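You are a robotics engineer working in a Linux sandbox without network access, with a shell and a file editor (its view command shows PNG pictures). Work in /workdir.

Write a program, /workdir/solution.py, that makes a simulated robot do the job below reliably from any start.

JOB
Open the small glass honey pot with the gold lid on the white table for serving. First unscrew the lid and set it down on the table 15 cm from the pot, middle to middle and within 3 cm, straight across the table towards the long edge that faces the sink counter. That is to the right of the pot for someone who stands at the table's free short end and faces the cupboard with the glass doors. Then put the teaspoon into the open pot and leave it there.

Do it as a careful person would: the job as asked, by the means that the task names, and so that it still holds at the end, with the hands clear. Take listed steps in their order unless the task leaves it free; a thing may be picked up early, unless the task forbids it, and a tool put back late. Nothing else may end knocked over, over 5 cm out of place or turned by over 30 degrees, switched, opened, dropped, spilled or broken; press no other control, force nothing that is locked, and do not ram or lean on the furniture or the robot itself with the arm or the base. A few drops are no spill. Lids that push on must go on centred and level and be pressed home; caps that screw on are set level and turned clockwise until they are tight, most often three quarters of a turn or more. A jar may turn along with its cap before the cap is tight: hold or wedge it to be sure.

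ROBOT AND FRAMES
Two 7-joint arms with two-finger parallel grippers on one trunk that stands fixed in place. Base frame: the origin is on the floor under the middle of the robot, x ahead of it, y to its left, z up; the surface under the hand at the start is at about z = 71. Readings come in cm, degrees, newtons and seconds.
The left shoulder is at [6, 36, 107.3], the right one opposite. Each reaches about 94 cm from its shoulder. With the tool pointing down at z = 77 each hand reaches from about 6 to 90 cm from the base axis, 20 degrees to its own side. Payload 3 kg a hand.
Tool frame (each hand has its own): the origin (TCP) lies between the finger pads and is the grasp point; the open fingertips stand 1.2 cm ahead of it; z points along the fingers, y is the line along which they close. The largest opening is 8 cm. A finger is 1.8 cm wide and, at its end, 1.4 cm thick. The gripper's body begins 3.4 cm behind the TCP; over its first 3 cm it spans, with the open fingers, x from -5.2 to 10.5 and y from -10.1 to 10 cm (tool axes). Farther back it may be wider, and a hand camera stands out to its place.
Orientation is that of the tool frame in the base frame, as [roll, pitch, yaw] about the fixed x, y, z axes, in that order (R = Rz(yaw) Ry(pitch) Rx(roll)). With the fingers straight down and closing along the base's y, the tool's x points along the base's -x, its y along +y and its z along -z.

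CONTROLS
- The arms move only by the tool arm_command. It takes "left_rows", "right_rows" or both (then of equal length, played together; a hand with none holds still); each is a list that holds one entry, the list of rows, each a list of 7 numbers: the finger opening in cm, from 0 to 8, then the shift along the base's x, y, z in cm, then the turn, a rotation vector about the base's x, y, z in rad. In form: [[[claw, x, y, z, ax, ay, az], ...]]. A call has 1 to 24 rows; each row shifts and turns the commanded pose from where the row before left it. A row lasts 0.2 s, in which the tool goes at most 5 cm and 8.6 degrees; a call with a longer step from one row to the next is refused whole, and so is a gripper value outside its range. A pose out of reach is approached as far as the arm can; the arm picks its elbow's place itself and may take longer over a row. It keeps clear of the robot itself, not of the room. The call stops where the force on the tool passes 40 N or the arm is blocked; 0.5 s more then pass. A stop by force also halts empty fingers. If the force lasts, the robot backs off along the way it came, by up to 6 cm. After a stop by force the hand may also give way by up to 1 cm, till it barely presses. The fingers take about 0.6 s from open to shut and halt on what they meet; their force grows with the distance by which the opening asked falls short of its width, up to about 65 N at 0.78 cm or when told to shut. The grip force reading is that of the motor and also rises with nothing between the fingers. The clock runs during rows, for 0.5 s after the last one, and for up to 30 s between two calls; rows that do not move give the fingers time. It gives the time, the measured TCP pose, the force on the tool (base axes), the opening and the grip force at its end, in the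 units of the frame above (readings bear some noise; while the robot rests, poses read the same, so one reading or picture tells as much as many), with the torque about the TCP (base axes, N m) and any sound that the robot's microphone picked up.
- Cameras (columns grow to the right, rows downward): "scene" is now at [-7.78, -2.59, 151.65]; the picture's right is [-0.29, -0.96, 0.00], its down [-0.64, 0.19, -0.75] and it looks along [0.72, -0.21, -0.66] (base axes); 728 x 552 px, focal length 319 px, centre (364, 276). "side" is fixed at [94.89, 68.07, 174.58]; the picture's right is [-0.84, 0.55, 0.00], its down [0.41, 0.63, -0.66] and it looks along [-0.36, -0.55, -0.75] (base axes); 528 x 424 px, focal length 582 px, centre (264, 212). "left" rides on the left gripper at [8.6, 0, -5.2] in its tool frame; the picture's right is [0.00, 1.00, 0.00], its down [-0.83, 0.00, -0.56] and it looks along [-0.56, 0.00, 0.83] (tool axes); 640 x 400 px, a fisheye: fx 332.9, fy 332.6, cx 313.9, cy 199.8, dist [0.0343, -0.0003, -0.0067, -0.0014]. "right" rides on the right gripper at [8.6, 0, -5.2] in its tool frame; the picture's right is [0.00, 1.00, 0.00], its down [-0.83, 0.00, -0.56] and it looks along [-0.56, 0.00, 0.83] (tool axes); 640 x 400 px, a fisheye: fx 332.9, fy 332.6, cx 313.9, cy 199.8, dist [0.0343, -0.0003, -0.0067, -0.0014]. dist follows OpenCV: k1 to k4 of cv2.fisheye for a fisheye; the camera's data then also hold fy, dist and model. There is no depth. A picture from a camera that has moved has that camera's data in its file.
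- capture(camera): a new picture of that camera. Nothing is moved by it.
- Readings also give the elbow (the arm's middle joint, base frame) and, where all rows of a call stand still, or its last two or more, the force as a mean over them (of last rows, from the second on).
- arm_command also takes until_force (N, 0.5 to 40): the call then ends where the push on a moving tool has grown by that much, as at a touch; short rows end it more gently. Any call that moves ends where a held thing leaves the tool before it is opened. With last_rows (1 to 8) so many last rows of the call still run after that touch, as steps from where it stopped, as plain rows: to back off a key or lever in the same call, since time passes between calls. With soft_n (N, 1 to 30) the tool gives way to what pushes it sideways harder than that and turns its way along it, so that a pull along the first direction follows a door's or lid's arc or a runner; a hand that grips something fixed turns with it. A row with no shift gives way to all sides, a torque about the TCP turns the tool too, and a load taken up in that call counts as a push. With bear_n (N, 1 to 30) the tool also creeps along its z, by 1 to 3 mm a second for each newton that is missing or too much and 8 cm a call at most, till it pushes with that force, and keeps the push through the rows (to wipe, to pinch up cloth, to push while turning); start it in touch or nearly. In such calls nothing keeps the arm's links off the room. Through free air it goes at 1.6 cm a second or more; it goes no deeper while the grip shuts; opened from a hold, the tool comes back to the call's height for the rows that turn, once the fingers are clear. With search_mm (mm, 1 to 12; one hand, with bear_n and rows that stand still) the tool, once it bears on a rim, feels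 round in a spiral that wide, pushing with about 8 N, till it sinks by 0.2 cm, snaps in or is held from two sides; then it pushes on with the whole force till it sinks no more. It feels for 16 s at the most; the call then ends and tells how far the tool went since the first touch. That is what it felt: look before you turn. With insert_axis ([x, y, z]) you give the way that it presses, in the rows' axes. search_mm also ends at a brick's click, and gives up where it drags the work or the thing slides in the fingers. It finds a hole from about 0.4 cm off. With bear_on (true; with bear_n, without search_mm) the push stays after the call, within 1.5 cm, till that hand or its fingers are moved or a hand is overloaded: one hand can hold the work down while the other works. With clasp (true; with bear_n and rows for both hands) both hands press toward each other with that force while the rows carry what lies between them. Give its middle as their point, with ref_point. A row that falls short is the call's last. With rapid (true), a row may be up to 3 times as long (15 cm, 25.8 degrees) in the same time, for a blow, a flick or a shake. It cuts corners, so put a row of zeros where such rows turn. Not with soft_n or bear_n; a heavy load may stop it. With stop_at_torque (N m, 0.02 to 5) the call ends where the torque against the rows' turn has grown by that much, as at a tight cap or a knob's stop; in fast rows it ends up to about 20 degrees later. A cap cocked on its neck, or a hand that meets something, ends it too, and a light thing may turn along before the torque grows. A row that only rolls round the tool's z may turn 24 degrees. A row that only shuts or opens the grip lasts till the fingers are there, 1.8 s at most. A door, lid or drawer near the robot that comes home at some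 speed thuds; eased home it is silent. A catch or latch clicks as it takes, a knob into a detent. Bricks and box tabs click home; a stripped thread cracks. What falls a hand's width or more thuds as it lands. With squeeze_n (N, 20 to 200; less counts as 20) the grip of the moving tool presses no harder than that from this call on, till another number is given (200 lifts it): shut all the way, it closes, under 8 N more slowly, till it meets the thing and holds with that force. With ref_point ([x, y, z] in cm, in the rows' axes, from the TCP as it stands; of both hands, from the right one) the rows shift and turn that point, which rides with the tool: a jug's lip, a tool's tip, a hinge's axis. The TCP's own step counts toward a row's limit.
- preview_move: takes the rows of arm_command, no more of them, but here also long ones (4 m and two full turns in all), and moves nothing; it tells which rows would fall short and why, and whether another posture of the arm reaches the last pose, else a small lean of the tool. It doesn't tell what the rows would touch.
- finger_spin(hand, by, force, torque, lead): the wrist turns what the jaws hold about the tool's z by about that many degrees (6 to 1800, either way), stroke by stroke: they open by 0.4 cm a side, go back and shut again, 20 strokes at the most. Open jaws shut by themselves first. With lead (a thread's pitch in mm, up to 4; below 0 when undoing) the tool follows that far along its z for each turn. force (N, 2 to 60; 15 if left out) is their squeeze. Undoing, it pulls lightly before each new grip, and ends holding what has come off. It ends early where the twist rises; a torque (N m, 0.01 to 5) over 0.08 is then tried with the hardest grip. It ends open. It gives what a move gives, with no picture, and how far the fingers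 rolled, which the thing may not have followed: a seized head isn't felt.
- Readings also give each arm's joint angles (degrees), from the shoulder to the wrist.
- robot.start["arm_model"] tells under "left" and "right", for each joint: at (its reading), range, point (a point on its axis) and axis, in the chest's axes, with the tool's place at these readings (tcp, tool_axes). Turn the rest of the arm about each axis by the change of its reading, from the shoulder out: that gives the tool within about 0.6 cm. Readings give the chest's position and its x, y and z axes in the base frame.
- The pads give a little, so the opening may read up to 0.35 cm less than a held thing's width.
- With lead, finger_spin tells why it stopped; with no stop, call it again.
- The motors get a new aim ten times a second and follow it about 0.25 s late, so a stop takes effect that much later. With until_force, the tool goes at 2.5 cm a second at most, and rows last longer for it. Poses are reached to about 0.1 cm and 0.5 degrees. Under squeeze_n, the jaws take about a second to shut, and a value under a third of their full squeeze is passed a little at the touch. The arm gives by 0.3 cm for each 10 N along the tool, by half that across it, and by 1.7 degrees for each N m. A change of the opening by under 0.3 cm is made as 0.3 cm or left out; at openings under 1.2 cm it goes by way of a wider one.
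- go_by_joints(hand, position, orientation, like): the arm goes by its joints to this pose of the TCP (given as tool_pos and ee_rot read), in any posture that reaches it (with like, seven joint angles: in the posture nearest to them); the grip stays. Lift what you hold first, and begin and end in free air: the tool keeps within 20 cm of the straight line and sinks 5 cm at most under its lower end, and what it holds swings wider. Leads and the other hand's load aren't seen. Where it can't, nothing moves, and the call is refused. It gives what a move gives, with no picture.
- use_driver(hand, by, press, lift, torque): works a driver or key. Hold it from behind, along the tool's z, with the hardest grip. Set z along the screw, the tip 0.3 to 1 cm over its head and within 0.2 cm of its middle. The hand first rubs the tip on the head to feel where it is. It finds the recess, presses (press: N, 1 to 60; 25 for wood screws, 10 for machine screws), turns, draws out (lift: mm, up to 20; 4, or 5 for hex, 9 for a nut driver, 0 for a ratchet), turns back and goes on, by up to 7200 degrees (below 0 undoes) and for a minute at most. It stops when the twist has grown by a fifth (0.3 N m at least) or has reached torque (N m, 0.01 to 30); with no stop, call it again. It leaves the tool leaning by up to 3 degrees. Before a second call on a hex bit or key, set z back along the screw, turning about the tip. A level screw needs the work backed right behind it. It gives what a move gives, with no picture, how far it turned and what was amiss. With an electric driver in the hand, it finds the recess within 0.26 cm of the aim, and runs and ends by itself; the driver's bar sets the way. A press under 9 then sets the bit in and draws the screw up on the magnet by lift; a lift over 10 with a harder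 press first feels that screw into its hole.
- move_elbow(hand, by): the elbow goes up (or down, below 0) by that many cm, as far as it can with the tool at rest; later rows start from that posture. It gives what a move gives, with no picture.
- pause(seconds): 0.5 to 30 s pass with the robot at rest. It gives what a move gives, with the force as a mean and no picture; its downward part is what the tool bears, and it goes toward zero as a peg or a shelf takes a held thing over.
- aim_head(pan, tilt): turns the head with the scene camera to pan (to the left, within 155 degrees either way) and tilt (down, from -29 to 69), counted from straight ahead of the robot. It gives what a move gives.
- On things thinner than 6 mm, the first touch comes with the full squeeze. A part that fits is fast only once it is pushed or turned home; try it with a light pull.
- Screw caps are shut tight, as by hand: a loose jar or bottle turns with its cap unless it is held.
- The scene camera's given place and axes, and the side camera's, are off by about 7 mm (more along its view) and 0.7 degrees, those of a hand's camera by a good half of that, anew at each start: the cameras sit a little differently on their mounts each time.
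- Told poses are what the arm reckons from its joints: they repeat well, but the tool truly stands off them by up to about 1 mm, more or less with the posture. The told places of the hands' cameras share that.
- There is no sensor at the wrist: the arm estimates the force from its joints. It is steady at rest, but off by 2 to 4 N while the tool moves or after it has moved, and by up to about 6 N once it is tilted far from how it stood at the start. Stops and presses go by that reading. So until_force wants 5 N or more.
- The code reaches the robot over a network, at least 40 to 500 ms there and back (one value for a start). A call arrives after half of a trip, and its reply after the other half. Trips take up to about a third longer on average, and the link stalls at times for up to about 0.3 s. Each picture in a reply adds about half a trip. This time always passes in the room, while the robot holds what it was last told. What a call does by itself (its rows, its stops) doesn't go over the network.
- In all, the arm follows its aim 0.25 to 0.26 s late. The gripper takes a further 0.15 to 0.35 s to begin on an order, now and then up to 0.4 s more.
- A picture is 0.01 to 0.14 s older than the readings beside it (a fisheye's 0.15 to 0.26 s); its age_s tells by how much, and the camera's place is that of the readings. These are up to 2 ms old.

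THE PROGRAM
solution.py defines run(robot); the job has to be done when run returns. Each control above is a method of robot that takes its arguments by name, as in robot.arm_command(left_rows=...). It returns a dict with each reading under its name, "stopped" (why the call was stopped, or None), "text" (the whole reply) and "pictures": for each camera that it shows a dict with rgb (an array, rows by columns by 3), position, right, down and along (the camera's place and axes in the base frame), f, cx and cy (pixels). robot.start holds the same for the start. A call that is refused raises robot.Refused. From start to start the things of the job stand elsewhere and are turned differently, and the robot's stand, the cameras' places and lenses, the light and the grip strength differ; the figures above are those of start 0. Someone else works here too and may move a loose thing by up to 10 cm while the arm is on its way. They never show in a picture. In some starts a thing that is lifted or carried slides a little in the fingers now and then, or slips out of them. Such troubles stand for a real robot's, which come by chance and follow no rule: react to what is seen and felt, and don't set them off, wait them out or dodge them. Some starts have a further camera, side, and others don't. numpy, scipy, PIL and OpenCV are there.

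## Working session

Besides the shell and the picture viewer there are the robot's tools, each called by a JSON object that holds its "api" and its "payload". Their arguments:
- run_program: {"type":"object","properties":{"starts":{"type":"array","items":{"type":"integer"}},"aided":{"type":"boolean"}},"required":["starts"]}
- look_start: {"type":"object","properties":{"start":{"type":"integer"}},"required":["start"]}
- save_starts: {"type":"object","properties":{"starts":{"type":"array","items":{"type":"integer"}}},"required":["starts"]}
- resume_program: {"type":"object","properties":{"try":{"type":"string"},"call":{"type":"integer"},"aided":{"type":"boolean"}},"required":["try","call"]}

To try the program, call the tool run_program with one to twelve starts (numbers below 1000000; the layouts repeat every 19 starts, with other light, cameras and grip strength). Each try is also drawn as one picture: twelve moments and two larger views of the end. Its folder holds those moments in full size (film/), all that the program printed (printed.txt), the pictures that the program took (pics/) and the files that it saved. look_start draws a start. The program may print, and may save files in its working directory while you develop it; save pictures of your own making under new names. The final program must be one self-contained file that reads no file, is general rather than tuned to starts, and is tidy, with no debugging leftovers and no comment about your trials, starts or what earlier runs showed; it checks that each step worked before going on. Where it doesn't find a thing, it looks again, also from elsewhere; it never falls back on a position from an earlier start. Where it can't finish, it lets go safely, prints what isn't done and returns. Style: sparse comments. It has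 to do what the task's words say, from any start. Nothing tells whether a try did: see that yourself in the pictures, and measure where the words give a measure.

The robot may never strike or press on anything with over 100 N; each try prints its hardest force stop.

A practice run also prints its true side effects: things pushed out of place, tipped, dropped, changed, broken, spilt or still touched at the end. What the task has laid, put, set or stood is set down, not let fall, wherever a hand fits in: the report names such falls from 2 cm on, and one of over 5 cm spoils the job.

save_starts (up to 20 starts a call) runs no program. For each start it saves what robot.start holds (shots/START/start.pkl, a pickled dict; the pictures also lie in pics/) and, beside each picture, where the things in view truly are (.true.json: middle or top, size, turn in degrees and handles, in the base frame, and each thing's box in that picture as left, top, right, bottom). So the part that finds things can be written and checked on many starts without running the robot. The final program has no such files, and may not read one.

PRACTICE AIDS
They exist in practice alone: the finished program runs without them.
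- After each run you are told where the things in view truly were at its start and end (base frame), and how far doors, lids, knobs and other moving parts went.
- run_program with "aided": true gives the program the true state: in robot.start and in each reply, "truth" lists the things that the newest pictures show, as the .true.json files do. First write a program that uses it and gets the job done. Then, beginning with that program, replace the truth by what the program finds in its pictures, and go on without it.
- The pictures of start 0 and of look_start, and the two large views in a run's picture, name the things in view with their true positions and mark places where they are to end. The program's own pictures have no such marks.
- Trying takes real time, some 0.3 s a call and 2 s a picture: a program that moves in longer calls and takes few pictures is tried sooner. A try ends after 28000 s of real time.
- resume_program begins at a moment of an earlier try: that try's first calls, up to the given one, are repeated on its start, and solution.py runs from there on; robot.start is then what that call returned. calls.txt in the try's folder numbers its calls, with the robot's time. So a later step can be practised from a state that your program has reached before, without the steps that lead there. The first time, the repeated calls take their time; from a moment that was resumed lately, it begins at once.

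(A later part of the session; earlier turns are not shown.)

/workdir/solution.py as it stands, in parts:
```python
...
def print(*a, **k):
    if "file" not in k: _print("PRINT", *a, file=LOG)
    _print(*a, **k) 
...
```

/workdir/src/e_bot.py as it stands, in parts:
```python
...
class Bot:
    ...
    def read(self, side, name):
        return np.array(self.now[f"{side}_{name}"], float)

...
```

```bash
cd /workdir/src && cat b_cam.py c_see.py c2_table.py c3_spoon.py d1_pot.py
```

```text
def project(pic, pts):
    d = np.asarray(pts, float) - pic["position"]
    x, y, z = d @ pic["right"], d @ pic["down"], d @ pic["along"]
    if pic.get("model") == "fisheye":
        r = np.maximum(np.hypot(x, y), 1e-9)
        t = np.minimum(np.arctan2(r, z), 1.45)
        k = pic["dist"]
        s = t * (1 + k[0] * t ** 2 + k[1] * t ** 4 + k[2] * t ** 6 + k[3] * t ** 8) / r
    else:
        s = 1 / np.maximum(z, 1e-3)
    return np.stack([pic["cx"] + pic["f"] * x * s, pic["cy"] + pic.get("fy", pic["f"]) * y * s], -1)


def rays(pic, px):
    px = np.asarray(px, float)
    x, y = (px[..., 0] - pic["cx"]) / pic["f"], (px[..., 1] - pic["cy"]) / pic.get("fy", pic["f"])
    z = np.ones_like(x)
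    if pic.get("model") == "fisheye":
        r = np.maximum(np.hypot(x, y), 1e-9)
        t, k = r.copy(), pic["dist"]
        for _ in range(8):
            t = r / (1 + k[0] * t ** 2 + k[1] * t ** 4 + k[2] * t ** 6 + k[3] * t ** 8)
        x, y, z = x * np.sin(t) / r, y * np.sin(t) / r, np.cos(t)
    d = x[..., None] * pic["right"] + y[..., None] * pic["down"] + z[..., None] * pic["along"]
    return d / np.linalg.norm(d, axis=-1, keepdims=True)


def on_level(pic, px, z):
    d = rays(pic, px)
    return pic["position"] + d * ((z - pic["position"][2]) / np.minimum(d[..., 2], -1e-3))[..., None]


def sample(pic, pts, image=None):
    """The picture's values at a grid of points in space, and where they are in view."""
    image = pic["rgb"] if image is None else image
    px = project(pic, pts).astype(np.float32)
    h, w = image.shape[:2]
    seen = (px[..., 0] > 1) & (px[..., 0] < w - 2) & (px[..., 1] > 1) & (px[..., 1] < h - 2)
    px = np.clip(px, -5, 5000)
    return cv2.remap(image.astype(np.float32), px[..., 0], px[..., 1], cv2.INTER_LINEAR, borderMode=cv2.BORDER_REPLICATE), seen


PAD_Y, PAD_Z = 4.97, 1.05


def blur(image, sigma):
    return cv2.GaussianBlur(image, (0, 0), sigma)


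def disc(radius):
    return cv2.getStructuringElement(cv2.MORPH_ELLIPSE, (2 * int(radius) + 1,) * 2)


def peak(values, i):
    a, b, c = values[i - 1:i + 2]
    return i + float(np.clip(0.5 * (a - c) / min(a - 2 * b + c, -1e-9), -1, 1))


def shifted(pic, origin, axes, error):
    """The picture with its camera moved by a mounting error given in the tool's axes."""
    turn = axes @ Rot.from_rotvec(error[3:]).as_matrix() @ axes.T
    moved = {k: turn @ np.asarray(pic[k], float) for k in ("right", "down", "along")}
    return {**pic, **moved, "position": pic["position"] + axes @ error[:3]}


def mount_error(shots):
    """How a hand's camera sits, from the outer tip corners of the open black pads.
    shots: (picture, TCP, tool axes), with different backgrounds."""
    cell = 0.025
    ys, zs = np.arange(-7.5, 7.5, cell), np.arange(3.6, -2.2, -cell)
    plane = np.stack(np.broadcast_arrays(0.9, ys[None], zs[:, None]), -1)
    views = [sample(pic, p + plane @ R.T)[0].max(2) / np.percentile(pic["rgb"], 90) for pic, p, R in shots]
    light = np.log(blur(np.mean(views, 0), 1.5) + 0.08)
    corners = []
    for sign in (-1, 1):
        img = light if sign > 0 else light[:, ::-1].copy()
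        box = lambda w, h, dx, dy: np.roll(cv2.blur(img, (w, h)), (-dy, -dx), (0, 1))
        top = box(25, 5, -14, -4) - box(25, 5, -14, 4)
        edge = box(5, 45, 4, 25) - box(5, 45, -4, 25)
        score = np.minimum(top, edge) + 0.3 * (top + edge) - 0.3 * box(25, 45, -14, 25)
        score[:, np.abs(ys - PAD_Y) > 1.9] = -9
        score[np.abs(zs - PAD_Z) > 2.0] = -9
        r, c = np.unravel_index(score.argmax(), score.shape)
        if min(top[r, c], edge[r, c]) < 0.2:
            return None
        flat = np.exp(img)
        down = -np.gradient(flat[r - 8:r + 9, c - 26:c - 4].mean(1))
        out = np.gradient(flat[r + 6:r + 45, c - 8:c + 9].mean(0))
        r, c = r - 8 + peak(down, 3 + down[3:-3].argmax()), c - 8 + peak(out, 3 + out[3:-3].argmax())
        y = ys[0] + c * cell
        corners.append([0.9, y if sign > 0 else -y - cell, zs[0] - r * cell])
    pic, p, R = shots[-1]
    seen = project(pic, p + np.array(corners) @ R.T)
    true = p + np.array([[0.9, -PAD_Y, PAD_Z], [0.9, PAD_Y, PAD_Z]]) @ R.T
    usual = np.array([0.25 * pic["right"], 0.25 * pic["down"], 0.5 * pic["along"]]) @ R
    error = lambda e: np.r_[e[:3] @ usual, 0.005 * e[3:]]
    fit = least_squares(lambda e: np.r_[(project(shifted(pic, p, R, error(e)), true) - seen).ravel() / 0.4, e], np.zeros(6))
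    return error(fit.x) if fit.cost < 25 else None


def balanced(pic):
    """Colours as parts of the white table's."""
    rgb = blur(pic["rgb"].astype(np.float32), 0.7)
    flat = rgb[::4, ::4].reshape(-1, 3)
    light = flat.sum(1)
    bright = flat[(light >= np.percentile(light, 80)) & (light <= np.percentile(light, 97))]
    return rgb / np.median(bright, 0)


def gold(pic):
    r, g, b = np.moveaxis(balanced(pic), 2, 0)
    return (g - b > 0.3 * (g + 0.1)) & (g > 0.58 * r) & (g < r)


def lid_outline(centre):
    t = np.linspace(0, 2 * np.pi, 72, endpoint=False)
    ring = np.stack([np.cos(t), np.sin(t), 0 * t], 1)
    return centre + np.concatenate([ring * LID_R - UP * LID_H / 2, ring * LID_R + UP * (LID_H / 2 - 0.1),
                                    ring * (LID_R - 0.12) + UP * LID_H / 2])


def lids(pic):
    """For each gold patch, a function that fits a level lid at a given height to it: its middle and the misfit in cm."""
    mask = cv2.morphologyEx(gold(pic).astype(np.uint8), cv2.MORPH_CLOSE, disc(2))
    found = []
    angles = np.linspace(0, 2 * np.pi, 32, endpoint=False)
    ways = np.stack([np.cos(angles), np.sin(angles)])
    for contour in cv2.findContours(mask, cv2.RETR_EXTERNAL, cv2.CHAIN_APPROX_NONE)[0]:
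        px = contour[:, 0].astype(float)
        if cv2.contourArea(contour) < 60 or px.min() < 1 or (px.max(0) > np.array(mask.shape[::-1]) - 2).any():
            continue
        body = np.zeros_like(mask)
        cv2.drawContours(body, [contour], -1, 1, -1)
        size = math.sqrt(cv2.contourArea(cv2.convexHull(contour)))
        if size > 40:
            body = cv2.morphologyEx(body, cv2.MORPH_OPEN, disc(2))
        px = np.argwhere(body > cv2.erode(body, disc(1)))[:, ::-1]
        if len(px) < 10:
            continue
        d = rays(pic, px)
        ahead = unit(d.mean(0))
        across = unit(np.cross(ahead, pic["down"]))
        basis = np.stack([across, np.cross(ahead, across)], 1)
        extent = lambda d, basis=basis, ahead=ahead: ((d @ basis / (d @ ahead)[:, None]) @ ways).max(0)
        seen = extent(d) + 1.25 / pic["f"]
        far = LID_R / (seen[:16] + seen[16:]).max() * 2

        def fit(z, seen=seen, extent=extent, far=far, ahead=ahead):
            res = least_squares(lambda v: (extent(lid_outline(np.append(v, z)) - pic["position"]) - seen) * far,
                                (pic["position"] + ahead * far)[:2], loss="soft_l1", f_scale=0.05)
            return np.append(res.x, z), float(np.abs(res.fun).mean())

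        found.append(fit)
    return found


class Grid:
    """Square cells on a level plane, rows along x and columns along y."""

    def __init__(self, low, high, cell):
        self.low, self.cell = np.asarray(low, float)[:2], cell
        x, y = (np.arange(a, b, cell) for a, b in zip(self.low, high))
        self.xy = np.stack(np.meshgrid(x, y, indexing="ij"), -1)

    def at(self, z):
        return np.concatenate([self.xy, np.full_like(self.xy[..., :1], z)], -1)

    def read(self, image, pts):
        i = ((np.asarray(pts)[..., :2] - self.low) / self.cell).astype(np.float32)
        return cv2.remap(image.astype(np.float32), i[..., 1], i[..., 0], cv2.INTER_LINEAR)


def top_view(pic, grid, z=TABLE):
    """Log colours on the grid, 0 for the bare table, and the cells that are in view."""
    view, seen = sample(pic, grid.at(z), balanced(pic))
    return np.log(view + 0.1) - math.log(1.1), seen


class Table:
    """The free short end and the two long edges, fitted to the steps in brightness around a point on it."""

    def __init__(self, pics, point):
        grid = Grid(point - 130, point + 130, 0.5)
        steps = np.zeros(grid.xy.shape, np.float32)
        for pic in pics:
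            view, seen = top_view(pic, grid)
            light = blur(view.mean(2), 1.5)
            slope = np.stack(np.gradient(light), -1)
            valid = cv2.erode(seen.astype(np.uint8), disc(5)) * (cv2.dilate(light, disc(5)) > -0.4)
            steps += slope * (valid / np.sqrt((slope ** 2).sum(-1) + 0.03 ** 2))[..., None]
        steps = blur(steps, 1.5)
        a, r = np.meshgrid(np.arange(-80, 70), np.arange(-95, 96), indexing="ij")

        def fit(angle):
            along, right = heading(angle)[:2], heading(angle - 90)[:2]
            turned = grid.read(steps, point[:2] + a[..., None] * along + r[..., None] * right)
            end, side = np.cumsum(turned @ along, 1)[:80], np.cumsum(turned @ right, 0)
            side = (side[70:150] - side[:80]) / 70
            best = (0.0,)
            for width in range(60, 96):
                i = np.arange(95 - width, 96)
                edges = (end[:, i + width] - end[:, i]) / width, side[:, i], -side[:, i + width]
                score = np.prod(np.maximum(edges, 0), 0) ** (1 / 3)
                j, k = np.unravel_index(score.argmax(), score.shape)
                best = max(best, (score[j, k], angle, a[j, 0], r[0, i[k]], width))
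            return best

        coarse = max(fit(angle) for angle in range(-180, 180, 2))
        self.score, self.angle, end, left, self.width = max(fit(coarse[1] + d) for d in np.arange(-2, 2.1, 0.5))
        self.along, self.right = heading(self.angle), heading(self.angle - 90)
        self.corner = np.append(point[:2], 0) + end * self.along + left * self.right

    def margin(self, pts):
        """How far points lie inside the table's edges."""
        d = np.asarray(pts)[..., :2] - self.corner[:2]
        across = d @ self.right[:2]
        return np.minimum(d @ self.along[:2], np.minimum(across, self.width - across))


def clutter(pics, table, grid, known):
    """Where other things stand: two cameras agree on the bare top and on shadows, and
    disagree where something hides it. known: upright cylinders (x, y, radius, top) to leave out."""
    on = table.margin(grid.xy) > 3
    views = []
    for pic in pics:
        view, seen = top_view(pic, grid)
        view = blur(view, 0.5 / grid.cell)
        bare = seen & on & (view.min(2) > -0.45)
        for sigma, limit in ((14, 0.2), (10, 0.1), (6, 0.06)):
            weight = bare.astype(np.float32)
            level = blur(view * weight[..., None], sigma / grid.cell) / (blur(weight, sigma / grid.cell)[..., None] + 1e-4)
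            bare = seen & on & (np.abs(view - level).max(2) < limit)
        on = on & seen
        eye = pic["position"]
        for x, y, radius, top in known:
            for z in np.arange(top, TABLE - 1, -1):
                on &= gap(eye + (grid.at(TABLE) - eye) * (eye[2] - z) / (eye[2] - TABLE), (x, y)) > radius + 1.5
        views.append(view - level)
    a, b = views
    differ = np.abs(a - b).max(2)
    shadow = (np.maximum(a, b).max(2) < -0.1) & (np.maximum(np.ptp(a, axis=2), np.ptp(b, axis=2)) < 0.15)
    odd = (differ > max(0.04, 4 * np.percentile(differ[on], 20))) | (np.minimum(a, b).max(2) > 0.07)
    odd = (odd & on & ~ndimage.binary_dilation(shadow, disc(1.5 / grid.cell))).astype(np.uint8)
    _, labels, stats, _ = cv2.connectedComponentsWithStats(cv2.morphologyEx(odd, cv2.MORPH_OPEN, disc(0.5 / grid.cell)))
    odd = (labels > 0) & (stats[labels, cv2.CC_STAT_AREA] * grid.cell ** 2 > 8)
    return cv2.morphologyEx(odd.astype(np.uint8), cv2.MORPH_CLOSE, disc(6 / grid.cell)) > 0


# The lying spoon from the handle's end to the bowl's tip: place along it, half width, height.
SPOON = np.array([[-7, 0, .12], [-6.85, .3, .12], [-6.4, .43, .13], [-5.6, .46, .17], [-4.8, .42, .24], [-4, .38, .32],
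                  [-3, .34, .44], [-2, .31, .58], [-1, .28, .75], [0, .25, .92], [1, .23, 1.1], [1.85, .23, 1.23],
                  [2.4, .32, 1.27], [2.65, .64, 1.3], [2.95, .93, 1.3], [3.35, 1.17, 1.3], [3.85, 1.33, 1.3], [4.35, 1.39, 1.3],
                  [4.85, 1.35, 1.3], [5.35, 1.24, 1.3], [5.85, 1.07, 1.3], [6.3, .82, 1.3], [6.65, .52, 1.3], [6.85, .28, 1.3],
                  [6.87, 0, 1.3]])
SPOON_RING = np.concatenate([SPOON, SPOON[-2::-1] * [1, -1, 1]])
SPOON_POINTS, SPOON_WAYS = (SPOON_RING[1:] + SPOON_RING[:-1]) / 2, unit(np.diff(SPOON_RING, axis=0))


class Edges:
    """How well lines in space fall on a picture's edges."""

    def __init__(self, pic, spread=0.0, grain=0.6):
        light = np.log(blur(balanced(pic), grain) + 0.15)
        gy, gx = np.gradient(light, axis=(0, 1))
        field = np.stack([gy * gy - gx * gx, -2 * gx * gy, gx * gx + gy * gy], -1).mean(2)
        floor = max(8 * np.percentile(field[..., 2], 35), (0.015 / grain) ** 2)
        self.pic, self.field = pic, field / (field[..., 2:] + floor)
        if spread:
            self.field = blur(self.field, spread)

    def mean_along(self, points, ways, share):
        """The mean over the points that are in view, which have to be this share of all."""
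        px = project(self.pic, points)
        seen = ((px > 3) & (px < np.array(self.field.shape[1::-1]) - 4)).all(-1)
        return (self.along(points, ways) * seen).sum(-1) / np.maximum(seen.sum(-1), share * seen.shape[-1])

    def along(self, points, ways):
        """Near 1 where an edge runs the given way, near -1 where one crosses it, else 0."""
        shape = points.shape[:-1]
        points, ways = (np.broadcast_to(v, points.shape).reshape(-1, shape[-1], 3) for v in (points, ways))
        px = project(self.pic, points)
        u, v = np.moveaxis(project(self.pic, points + 0.05 * ways) - px, -1, 0)
        px = np.clip(px, -9, 5000).astype(np.float32)
        field = np.concatenate([cv2.remap(self.field, part, None, cv2.INTER_LINEAR) for part in np.array_split(px, len(px) // 30000 + 1)])
        return ((field[..., 0] * (u * u - v * v) + field[..., 1] * 2 * u * v) / (u * u + v * v + 1e-12)).reshape(shape)


def spoon_axes(yaw):
    return np.stack([heading(yaw), heading(yaw + 90), heading(yaw) * 0 + UP], -2)


def spoon_fit(edges, spoons, every=1, whole=True):
    """Scores for rows of x, y, yaw. Handle and bowl both have to show, and the handle has to end."""
    axes = spoon_axes(spoons[..., 2])
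    origin = np.concatenate([spoons[..., :2], np.full_like(spoons[..., 2:], TABLE)], -1)[..., None, :]
    if not whole:
        return edges.mean_along(origin + SPOON_POINTS @ axes, SPOON_WAYS @ axes, 0.35)
    beyond = np.array([[u, v, 0.1] for u in (-8.5, -10) for v in (-0.4, 0.4)])
    points = np.concatenate([SPOON_POINTS[::every], beyond])
    ways = np.concatenate([SPOON_WAYS[::every], [[1, 0, 0]] * len(beyond)])
    score = edges.along(origin + points @ axes, ways @ axes)
    u = points[:, 0]
    handle = score[..., (u < 2) & (u > -8)].mean(-1) - 0.5 * np.maximum(score[..., u < -8].mean(-1), 0)
    bowl = score[..., u > 2].mean(-1)
    return (handle + bowl + np.minimum(handle, bowl)) / 3


def lattice(*spans):
    return np.stack(np.meshgrid(*[np.arange(-size, size + 1e-6, step) for size, step in spans], indexing="ij"), -1)


def spoon_near(pic, guess, reach, turn, whole=True):
    """The best place for the spoon near a guess, and its score."""
    scale = pic["f"] / np.linalg.norm(np.append(guess[:2], TABLE) - pic["position"])
    rough = guess + lattice((reach, 0.3), (reach, 0.3), (turn, 3.0)).reshape(-1, 3)
    rough = rough[np.argsort(-spoon_fit(Edges(pic, 0.15 * scale), rough, whole=whole))[:60]]
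    fine = (rough[:, None] + lattice((0.1, 0.1), (0.1, 0.1), (1.0, 1.0)).reshape(-1, 3)).reshape(-1, 3)
    score = spoon_fit(Edges(pic), fine, whole=whole)
    return fine[score.argmax()], score.max()


def spoons_in(pics, table, around, reach):
    """Likely places of the spoon on the table, as (score, [x, y, yaw]), best first."""
    grid = Grid(np.array(around[:2]) - reach, np.array(around[:2]) + reach, 0.3)
    edges = [Edges(pic, 1.0) for pic in pics]
    marks = []
    for e in edges:
        field, seen = sample(e.pic, grid.at(TABLE + 1.2), e.field)
        field = blur(field * seen[..., None], 1 / grid.cell)
        busy = field[..., 2] - np.hypot(field[..., 0], field[..., 1])
        marks.append(cv2.dilate(busy - blur(busy, 3 / grid.cell), disc(2)))
    marks = blur(np.mean(marks, 0), 2) * (table.margin(grid.xy) > -3)
    tops = np.argwhere((marks == cv2.dilate(marks, disc(2 / grid.cell))) & (marks > 0.03))
    found = []
    for top in tops[np.argsort(-marks[tuple(tops.T)])[:25]]:
        spoons = lattice((2.1, 0.35), (2.1, 0.35), (180, 4.0))
        spoons[..., :2] += grid.xy[tuple(top)] - 4.6 * heading(spoons[..., 2])[..., :2]
        scores = [spoon_fit(e, spoons, 2) for e in edges]
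        slack = [(3, 3, 1) if "dist" in pic else (7, 7, 1) for pic in pics]
        total = np.mean([0.8 * ndimage.maximum_filter(s, size) + 0.2 * s for s, size in zip(scores, slack)], 0)
        found.append((total.max(), spoons.reshape(-1, 3)[total.argmax()]))
    return sorted(found, key=lambda f: -f[0])


# Radius and height of the rings that show on the open pot from above, and of its mouth from close by.
POT_RINGS = np.array([[2.55, 9.6], [2.7, 9.3], [2.6, 8.5], [3.48, 5.7]])
MOUTH_RINGS = np.array([[2.6, 9.45], [2.6, 8.9]])


def best_of(score, guess, coarse, fine):
    """The best point of a coarse lattice around a guess, refined on a fine one, and its score."""
    points = guess + coarse.reshape(-1, len(guess))
    points = points[np.argsort(-score(points, True))[:40]]
    points = (points[:, None] + fine.reshape(-1, len(guess))).reshape(-1, len(guess))
    scores = score(points, False)
    return points[scores.argmax()], scores.max()


def pot_near(pic, guess, reach, rings=POT_RINGS):
    """Where the open pot stands, and how well its rings show there."""
    around = np.tile(np.arange(0, 360, 10.0), len(rings))
    radius, height = np.repeat(rings, 36, 0).T
    outline = radius[:, None] * heading(around) + (TABLE + height[:, None]) * UP
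    edges = Edges(pic, 1.0), Edges(pic, 2.0)

    def score(xy, rough):
        points = np.pad(xy, ((0, 0), (0, 1)))[:, None] + outline
        return edges[rough].mean_along(points, heading(around + 90), 0.6)

    return best_of(score, guess, lattice((reach, 0.25), (reach, 0.25)), lattice((0.1, 0.1), (0.1, 0.1)))


def spoon_held(pic, p, R):
    """How far the spoon has slid out of the fingers and drooped, by its outline in that hand's picture."""
    front = np.flatnonzero(SPOON_POINTS[:, 0] > 0)
    outline = np.concatenate([SPOON_RING[front] + part * (SPOON_RING[front + 1] - SPOON_RING[front]) for part in (0.25, 0.75)])
    ways = np.tile(SPOON_WAYS[front], (2, 1))
    edges = Edges(pic, 0.8, 1.5), Edges(pic, 2.0, 1.5)

    def score(seats, rough):
        slide, droop, sway, skew = seats.T[..., None]
        points = held_point(outline, slide, droop)
        tangents = held_point(outline + ways, slide, droop) - points
        points[..., 1] += sway + skew * (outline[:, 0] - 4)
        return edges[rough].mean_along(p + points @ R.T, tangents @ R.T, 0.8) - 0.003 * np.abs(droop[:, 0])

    seat, value = best_of(score, np.array([-0.5, 17, 0, 0]), lattice((2.5, 0.1), (27, 1.5), (0.4, 0.1), (0, 1)),
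                          lattice((0.05, 0.05), (0.75, 0.75), (0.04, 0.04), (0.04, 0.02)))
    return seat[:2], value


def spoon_in_pot(pic, pot):
    """How clearly a handle rises from the pot's floor and leans on its rim: a narrow ridge, seen from its side."""
    turn, twist, out = choices(np.arange(0, 360, 2.0), [-60, -30, 0, 30, 60], [-2.6, -1.3, 0, 1.3])
    foot = np.append(pot, TABLE + POT_FLOOR) + out[:, None] * heading(turn + twist)
    way = unit(np.append(pot, TABLE + POT_H) + (RIM_R - 0.3) * heading(turn) - foot)[:, None]
    line = foot[:, None] + np.linspace(7, 13.2, 16)[:, None] * way
    across = np.cross(unit(line - pic["position"]), way)
    plain, across = np.linalg.norm(across, axis=-1).min(1) > 0.5, unit(across)
    light, edges = np.log(blur(balanced(pic), 0.6).mean(2) + 0.15), Edges(pic, 0.7)
    left, middle, right = (sample(pic, line + k * across, light)[0] for k in (-0.55, 0, 0.55))
    ridge = np.clip(np.maximum(np.minimum(left, right) - middle, middle - np.maximum(left, right)) / 0.08, -0.5, 1)
    flanks = [np.maximum(edges.along(line + k * across, way), edges.along(line + 2 * k * across, way)) for k in (-0.15, 0.15)]
    return ((ridge + np.minimum(*flanks)).mean(1) * plain).max() / 2
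```

```bash
cd /workdir/src && ./build.sh && wc -l ../solution.py && awk 'length>120 {print FILENAME":"FNR": "length}' a_base.py b_cam.py c_see.py c2_table.py c3_spoon.py d0_grasp.py d1_pot.py d_plan.py e_bot.py f_job.py | wc -l; python -m pyflakes ../solution.py 2>&1 | head; python - <<'E'
import ast,re,collections
s=open('/workdir/solution.py').read()
t=ast.parse(s)
names=collections.Counter(re.findall(r'[A-Za-z_]\w*',s))
for n in ast.walk(t):
    if isinstance(n,(ast.FunctionDef,ast.ClassDef)) and names[n.name]<2: print('unused def',n.name)
    if isinstance(n,ast.Name) and isinstance(n.ctx,ast.Store) and names[n.id]<2: print('unused name',n.id)
    if isinstance(n,ast.Attribute) and isinstance(n.ctx,ast.Store) and len(re.findall(r'\.'+n.attr+r'\b',s))<2: print('unused attr',n.attr)
E
awk 'length>120 {print FILENAME":"FNR": "$0}' a_base.py b_cam.py c_see.py c2_table.py c3_spoon.py d0_grasp.py d1_pot.py d_plan.py e_bot.py f_job.py; grep -h "^begin" ../runs/026_start5014/log.txt | cut -c1-260
```

```text
1385 ../solution.py
48
python3.13: No module named pyflakes
unused def on_level
unused def run
unused attr score
a_base.py:54:     return np.stack([side * np.cos(lean) + UP * np.sin(lean), heading(poses[..., 3] - 90), side * np.sin(lean) - UP * np.cos(lean)], -1)
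b_cam.py:42:     return cv2.remap(image.astype(np.float32), px[..., 0], px[..., 1], cv2.INTER_LINEAR, borderMode=cv2.BORDER_REPLICATE), seen
c_see.py:57:     fit = least_squares(lambda e: np.r_[(project(shifted(pic, p, R, error(e)), true) - seen).ravel() / 0.4, e], np.zeros(6))
c_see.py:83:     """For each gold patch, a function that fits a level lid at a given height to it: its middle and the misfit in cm."""
c2_table.py:77:             level = blur(view * weight[..., None], sigma / grid.cell) / (blur(weight, sigma / grid.cell)[..., None] + 1e-4)
c3_spoon.py:6:                   [2.4, .32, 1.27], [2.65, .64, 1.3], [2.95, .93, 1.3], [3.35, 1.17, 1.3], [3.85, 1.33, 1.3], [4.35, 1.39, 1.3],
c3_spoon.py:7:                   [4.85, 1.35, 1.3], [5.35, 1.24, 1.3], [5.85, 1.07, 1.3], [6.3, .82, 1.3], [6.65, .52, 1.3], [6.85, .28, 1.3],
c3_spoon.py:38:         field = np.concatenate([cv2.remap(self.field, part, None, cv2.INTER_LINEAR) for part in np.array_split(px, len(px) // 30000 + 1)])
d0_grasp.py:16:     xy = spoon[..., :2] + (np.asarray(u)[..., None] * heading(spoon[..., 2]) - np.asarray(back)[..., None] * heading(azimuth))[..., :2]
d0_grasp.py:28:     return np.stack(np.broadcast_arrays(-0.9 + u * np.cos(angle) + h * np.sin(angle), -v, 1.2 + u * np.sin(angle) - h * np.cos(angle)), -1)
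d1_pot.py:34:     outline = np.concatenate([SPOON_RING[front] + part * (SPOON_RING[front + 1] - SPOON_RING[front]) for part in (0.25, 0.75)])
d1_pot.py:61:     flanks = [np.maximum(edges.along(line + k * across, way), edges.along(line + 2 * k * across, way)) for k in (-0.15, 0.15)]
d_plan.py:41:     spheres = joined(placed(FOREARM, wrist, np.stack([back, bulge, z], -1)), placed(WRIST, wrist, np.stack([out, bulge, z], -1)))
d_plan.py:53:         n = math.ceil(max(np.linalg.norm((b - a)[..., :3], axis=-1).max() / step, np.linalg.norm((b - a)[..., 3:], axis=-1).max() / turn, 1))
d_plan.py:60:     return pose(poses[..., :2] * np.minimum(1, 74 / gap(poses, (0, 0)))[..., None], STAGE_Z, poses[..., 3], poses[..., 4])
d_plan.py:97:             for u, r, h in ((-6, 0.9, 0.3), (-3.5, 0.9, 0.5), (-1, 0.9, 0.9), (1.5, 0.9, 1.3), (3.8, 1.5, 1.4), (5.6, 1.5, 1.4))]
d_plan.py:103:         self.free = (ndimage.distance_transform_edt(~taken) if taken.any() else np.full(taken.shape, 200.0)) * grid.cell - 2.5
d_plan.py:107:         i = np.clip(np.rint((pts[..., :2] - self.grid.low) / self.grid.cell).astype(int), 0, np.array(self.free.shape) - 1)
d_plan.py:144:                 if batch[0] != order[0] and rough[n[0]] + extra[batch[0]] > min([USABLE] + [plan.cost - 1 for plan in found]):
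d_plan.py:160:         q = np.radians(np.tile([[0, 25, 0, 105, 0, 55, 0], [0, 40, 0, 100, 130, 55, 0], [0, 40, 0, 100, -130, 55, 0]], (n, 1)))
d_plan.py:189:         """Plans that aim a hand's camera at a point, from above or aslant, away from where earlier pictures were taken."""
d_plan.py:192:         eye = pose(point + back[:, None] * heading(azimuth)[:, :2], z + up, azimuth, 26 - np.degrees(np.arctan2(back, up)))
d_plan.py:193:         cost = 0.95 * k + np.abs(azimuth - 180) / 200 + sum(np.maximum(22 - gap(eye, pic["position"]), 0) / 3 for pic in earlier)
d_plan.py:207:             paths = staged(at(pot[:2], 12, TABLE + 18, first), at(pot[:2], 9, HOLD_Z, first), at(pot[:2], HOLD_SHORT, HOLD_Z, first),
d_plan.py:213:                     pairs += [(hold.cost + top.cost, hold, top) for top in self.unscrewing(hold, work, goal, things)[:1]]
d_plan.py:238:         paths = staged(pose(start, z + 10, azimuth, lean), pose(start, z, azimuth, lean), pose(start, z + height, azimuth, lean),
d_plan.py:260:                                            [-1] if rough else np.arange(-1, 8), [0.5] if rough else [0.1, 0.5], [0] if rough else [-10, 0, 10])
d_plan.py:263:         end = moved(end, np.append(pot[:2], TABLE + POT_FLOOR + 2) - end[:, :3] - axes_of(end) @ held_point([5, 0, 0.9]))
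d_plan.py:264:         low = pose(np.where(k[:, None] < 0, take[:, :2], ring[k]), take[:, 2] + 3, take[:, 3] + 0.4 * turn * (k >= 0), TAKE_LEAN)
d_plan.py:265:         via = pose(low[:, :2] + onward[:, None] * (end - low)[:, :2], TABLE + 19, (low[:, 3] + end[:, 3]) / 2, TAKE_LEAN - 45)
d_plan.py:268:         front = joined(fingers(2.6), [[*held_point([u, 0, 1]), r] for u, r in ((-6, 0.6), (0, 0.6), (3.5, 1.3), (5.8, 1.3))])
d_plan.py:269:         return [plan._replace(index=i[plan.index]) for plan in self.plans(paths, cost + (before[i] if rough else 0), things, front, most=500)]
d_plan.py:274:         spots = spots[(np.min([gap(spots, arm.shoulder) for arm in self.arms.values()], 0) < 82) & (self.table.margin(spots) > 10)][:16]
d_plan.py:279:         u, facing, skew, lean = choices([-5.6, HANDLE, -1.5, 0.8, 4.5], [0, 180], [-45, -30, -15, 0, 15, 30, 45], [-20, 0, 20, 35, 48])
d_plan.py:285:         held = (np.concatenate([held, TABLE + 1 - 0.4 * np.abs(lying[..., None])], -1) - takes[:, None, :3]) @ axes_of(takes)
d_plan.py:293:         g, t, spin, route = choices([plan.index for plan in grasps], np.arange(len(later)), [0, 1], np.arange(len(routes)))
d_plan.py:303:         cost = 1.5 + effort[g] + np.array([plan.cost for plan in later])[t] + np.abs(turn) / 150 + height / 6 + np.abs(aside) / 20
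d_plan.py:308:         """Plans that press the shut fingers on an end of the spoon and slide it to where a hand gets at it more easily."""
d_plan.py:312:             return np.maximum(13 - space, 0) / 2 + np.maximum(reach - 72, 0) / 2 + np.maximum(8 - self.table.margin(xy), 0)
d_plan.py:314:         u, way, turn, lean = choices([-5.3, 4.3], np.arange(-100, 101, 25.0), np.arange(0, 360, 15.0), [-20, 0, 20, 35, 48])
d_plan.py:319:         cost = 14 - np.minimum(gain, 4) + 99 * (gain < 1) + np.abs(way) / 100 + np.sin(np.radians(turn)) ** 2 + 0.5 * (u > 0)
f_job.py:42:             if self.bot.swing(plan.side, plan.path[0], plan.joints[0]) and self.bot.can_follow(plan.side, plan.path[1:]):
f_job.py:66:         return [self.bot.picture(side) for side in SIDES] + [self.bot.call("capture", camera="scene")["pictures"]["scene"]]
f_job.py:123:                 found = [(score - 0.1 * sum(gap(spoon, old) < 2 for old in self.ruled_out), spoon) for spoon, score in found]
f_job.py:152:         pic = self.look(self.pot if self.capped or gap(self.lid, self.pot) > 20 else (2 * self.pot + self.lid) / 3, TABLE + 6)
f_job.py:180:         hold = self.begin([hold._replace(cost=cost) for cost, hold, _ in self.planner.opening(self.pot, self.goal(), things)])
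f_job.py:197:         hold = hold._replace(path=np.array([*hold.path[:3], moved(grip, shift), here]), joints=np.radians([bot.read(side, "joint angles")]))
f_job.py:305:         self.spoon = np.append(ridden(self.spoon[:2], take[[0, 1, 3]], put[[0, 1, 3]]), self.spoon[2] + put[3] - take[3])
begin (0.0s) -> right cost 1.9 20 [[87.5, -32.2, 94.5, 180.0, -10.5]]
begin (0.0s) -> left cost 0.3 24 [[78.2, 5.9, 90.7, 240.0, 15.5]]
begin (0.0s) -> left cost 0.0 18 [[66.6, 1.9, 96.7, 180.0, 15.5]]
begin (0.0s) -> left cost 0.7 4 [[58.8, 12.1, 89.0, -60.0, 86.0], [60.3, 9.5, 76.5, -60.0, 86.0], [64.7, 1.9, 76.5, -60.0, 86.0], [64.7, 1.9, 76.5, -60.0, 86.0]]
begin (0.0s) -> right cost 0.6 7 [[64.9, 1.8, 88.1, -90.1, -25.0], [64.9, 1.8, 81.1, -90.1, -25.0], [64.9, 1.8, 81.1, -30.1, -25.0], [64.9, 1.8, 85.1, -30.1, -25.0], [65.0, -13.3, 84.1, -30.1, -25.0], [65.0, -13.3, 72.6, -30.1, -25.0]]
begin (0.0s) -> right cost 0.0 18 [[66.9, -3.3, 96.7, 180.0, 15.5]]
begin (0.0s) -> right cost 0.0 18 [[66.9, 1.9, 96.7, 180.0, 15.5]]
begin (0.0s) -> left cost 0.0 18 [[48.0, 1.9, 97.1, 180.0, -26.1]]
begin (0.0s) -> left cost 0.3 12 [[56.5, 16.6, 97.1, 120.0, -26.1]]
begin (0.0s) -> right cost 0.3 24 [[56.5, -12.8, 97.1, 240.0, -26.1]]
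begin (0.0s) -> right cost 0.6 30 [[73.5, -12.8, 97.1, 300.0, -26.1]]
begin (0.0s) -> left cost 0.6 6 [[73.5, 16.6, 97.1, 60.0, -26.1]]
begin (0.0s) -> left cost 0.6 6 [[75.7, 2.4, 90.7, 60.0, 15.5]]
begin (0.0s) -> left cost 8.5 743 [[76.7, 5.4, 81.5, 271.0, 48.0], [76.7, 5.4, 72.5, 271.0, 48.0], [76.7, 5.4, 84.5, 271.0, 48.0], [61.8, 1.8, 84.5, 270.8, 48.0], [47.0, -1.9, 84.5, 270.0, 48.0], [47.0, -1.9, 72.5, 270.0, 48.0]]
begin (0.0s) -> left cost 0.0 18 [[66.9, -3.2, 96.7, 180.0, 15.5]]
begin (0.0s) -> right cost 0.0 18 [[48.7, -3.0, 90.7, 180.0, 15.5]]
begin (0.0s) -> left cost 1.6 0 [[46.8, -6.6, 81.5, 90.0, 35.0], [46.8, -6.6, 72.5, 90.0, 35.0], [46.8, -6.6, 75.5, 90.0, 35.0], [46.8, -6.6, 75.5, 90.0, 35.0], [48.6, -5.7, 90.0, 90.0, -10.0], [65.0, 2.4, 94.1, 90.0, -55.0], [65.0, 2.4, 82.5, 90.0, -55.0]]
begin (0.0s) -> right cost 0.2 21 [[66.6, -2.4, 96.7, 210.0, 15.5]]
begin (0.0s) -> right cost 0.0 18 [[48.0, 1.9, 97.1, 180.0, -26.1]]
begin (0.0s) -> left cost 0.5 9 [[65.0, 18.9, 97.1, 90.0, -26.1]]
begin (0.0s) -> right cost 1.2 27 [[65.0, -15.1, 97.1, 270.0, -26.1]]
begin (0.0s) -> left cost 2.7 5 [[74.2, 7.2, 100.5, 30.0, -10.5]]
begin (0.0s) -> right cost 2.9 15 [[50.3, 10.4, 97.1, 150.0, -26.1]]
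begin (0.0s) -> left cost 0.3 15 [[50.3, 10.4, 97.1, 150.0, -26.1]]
```

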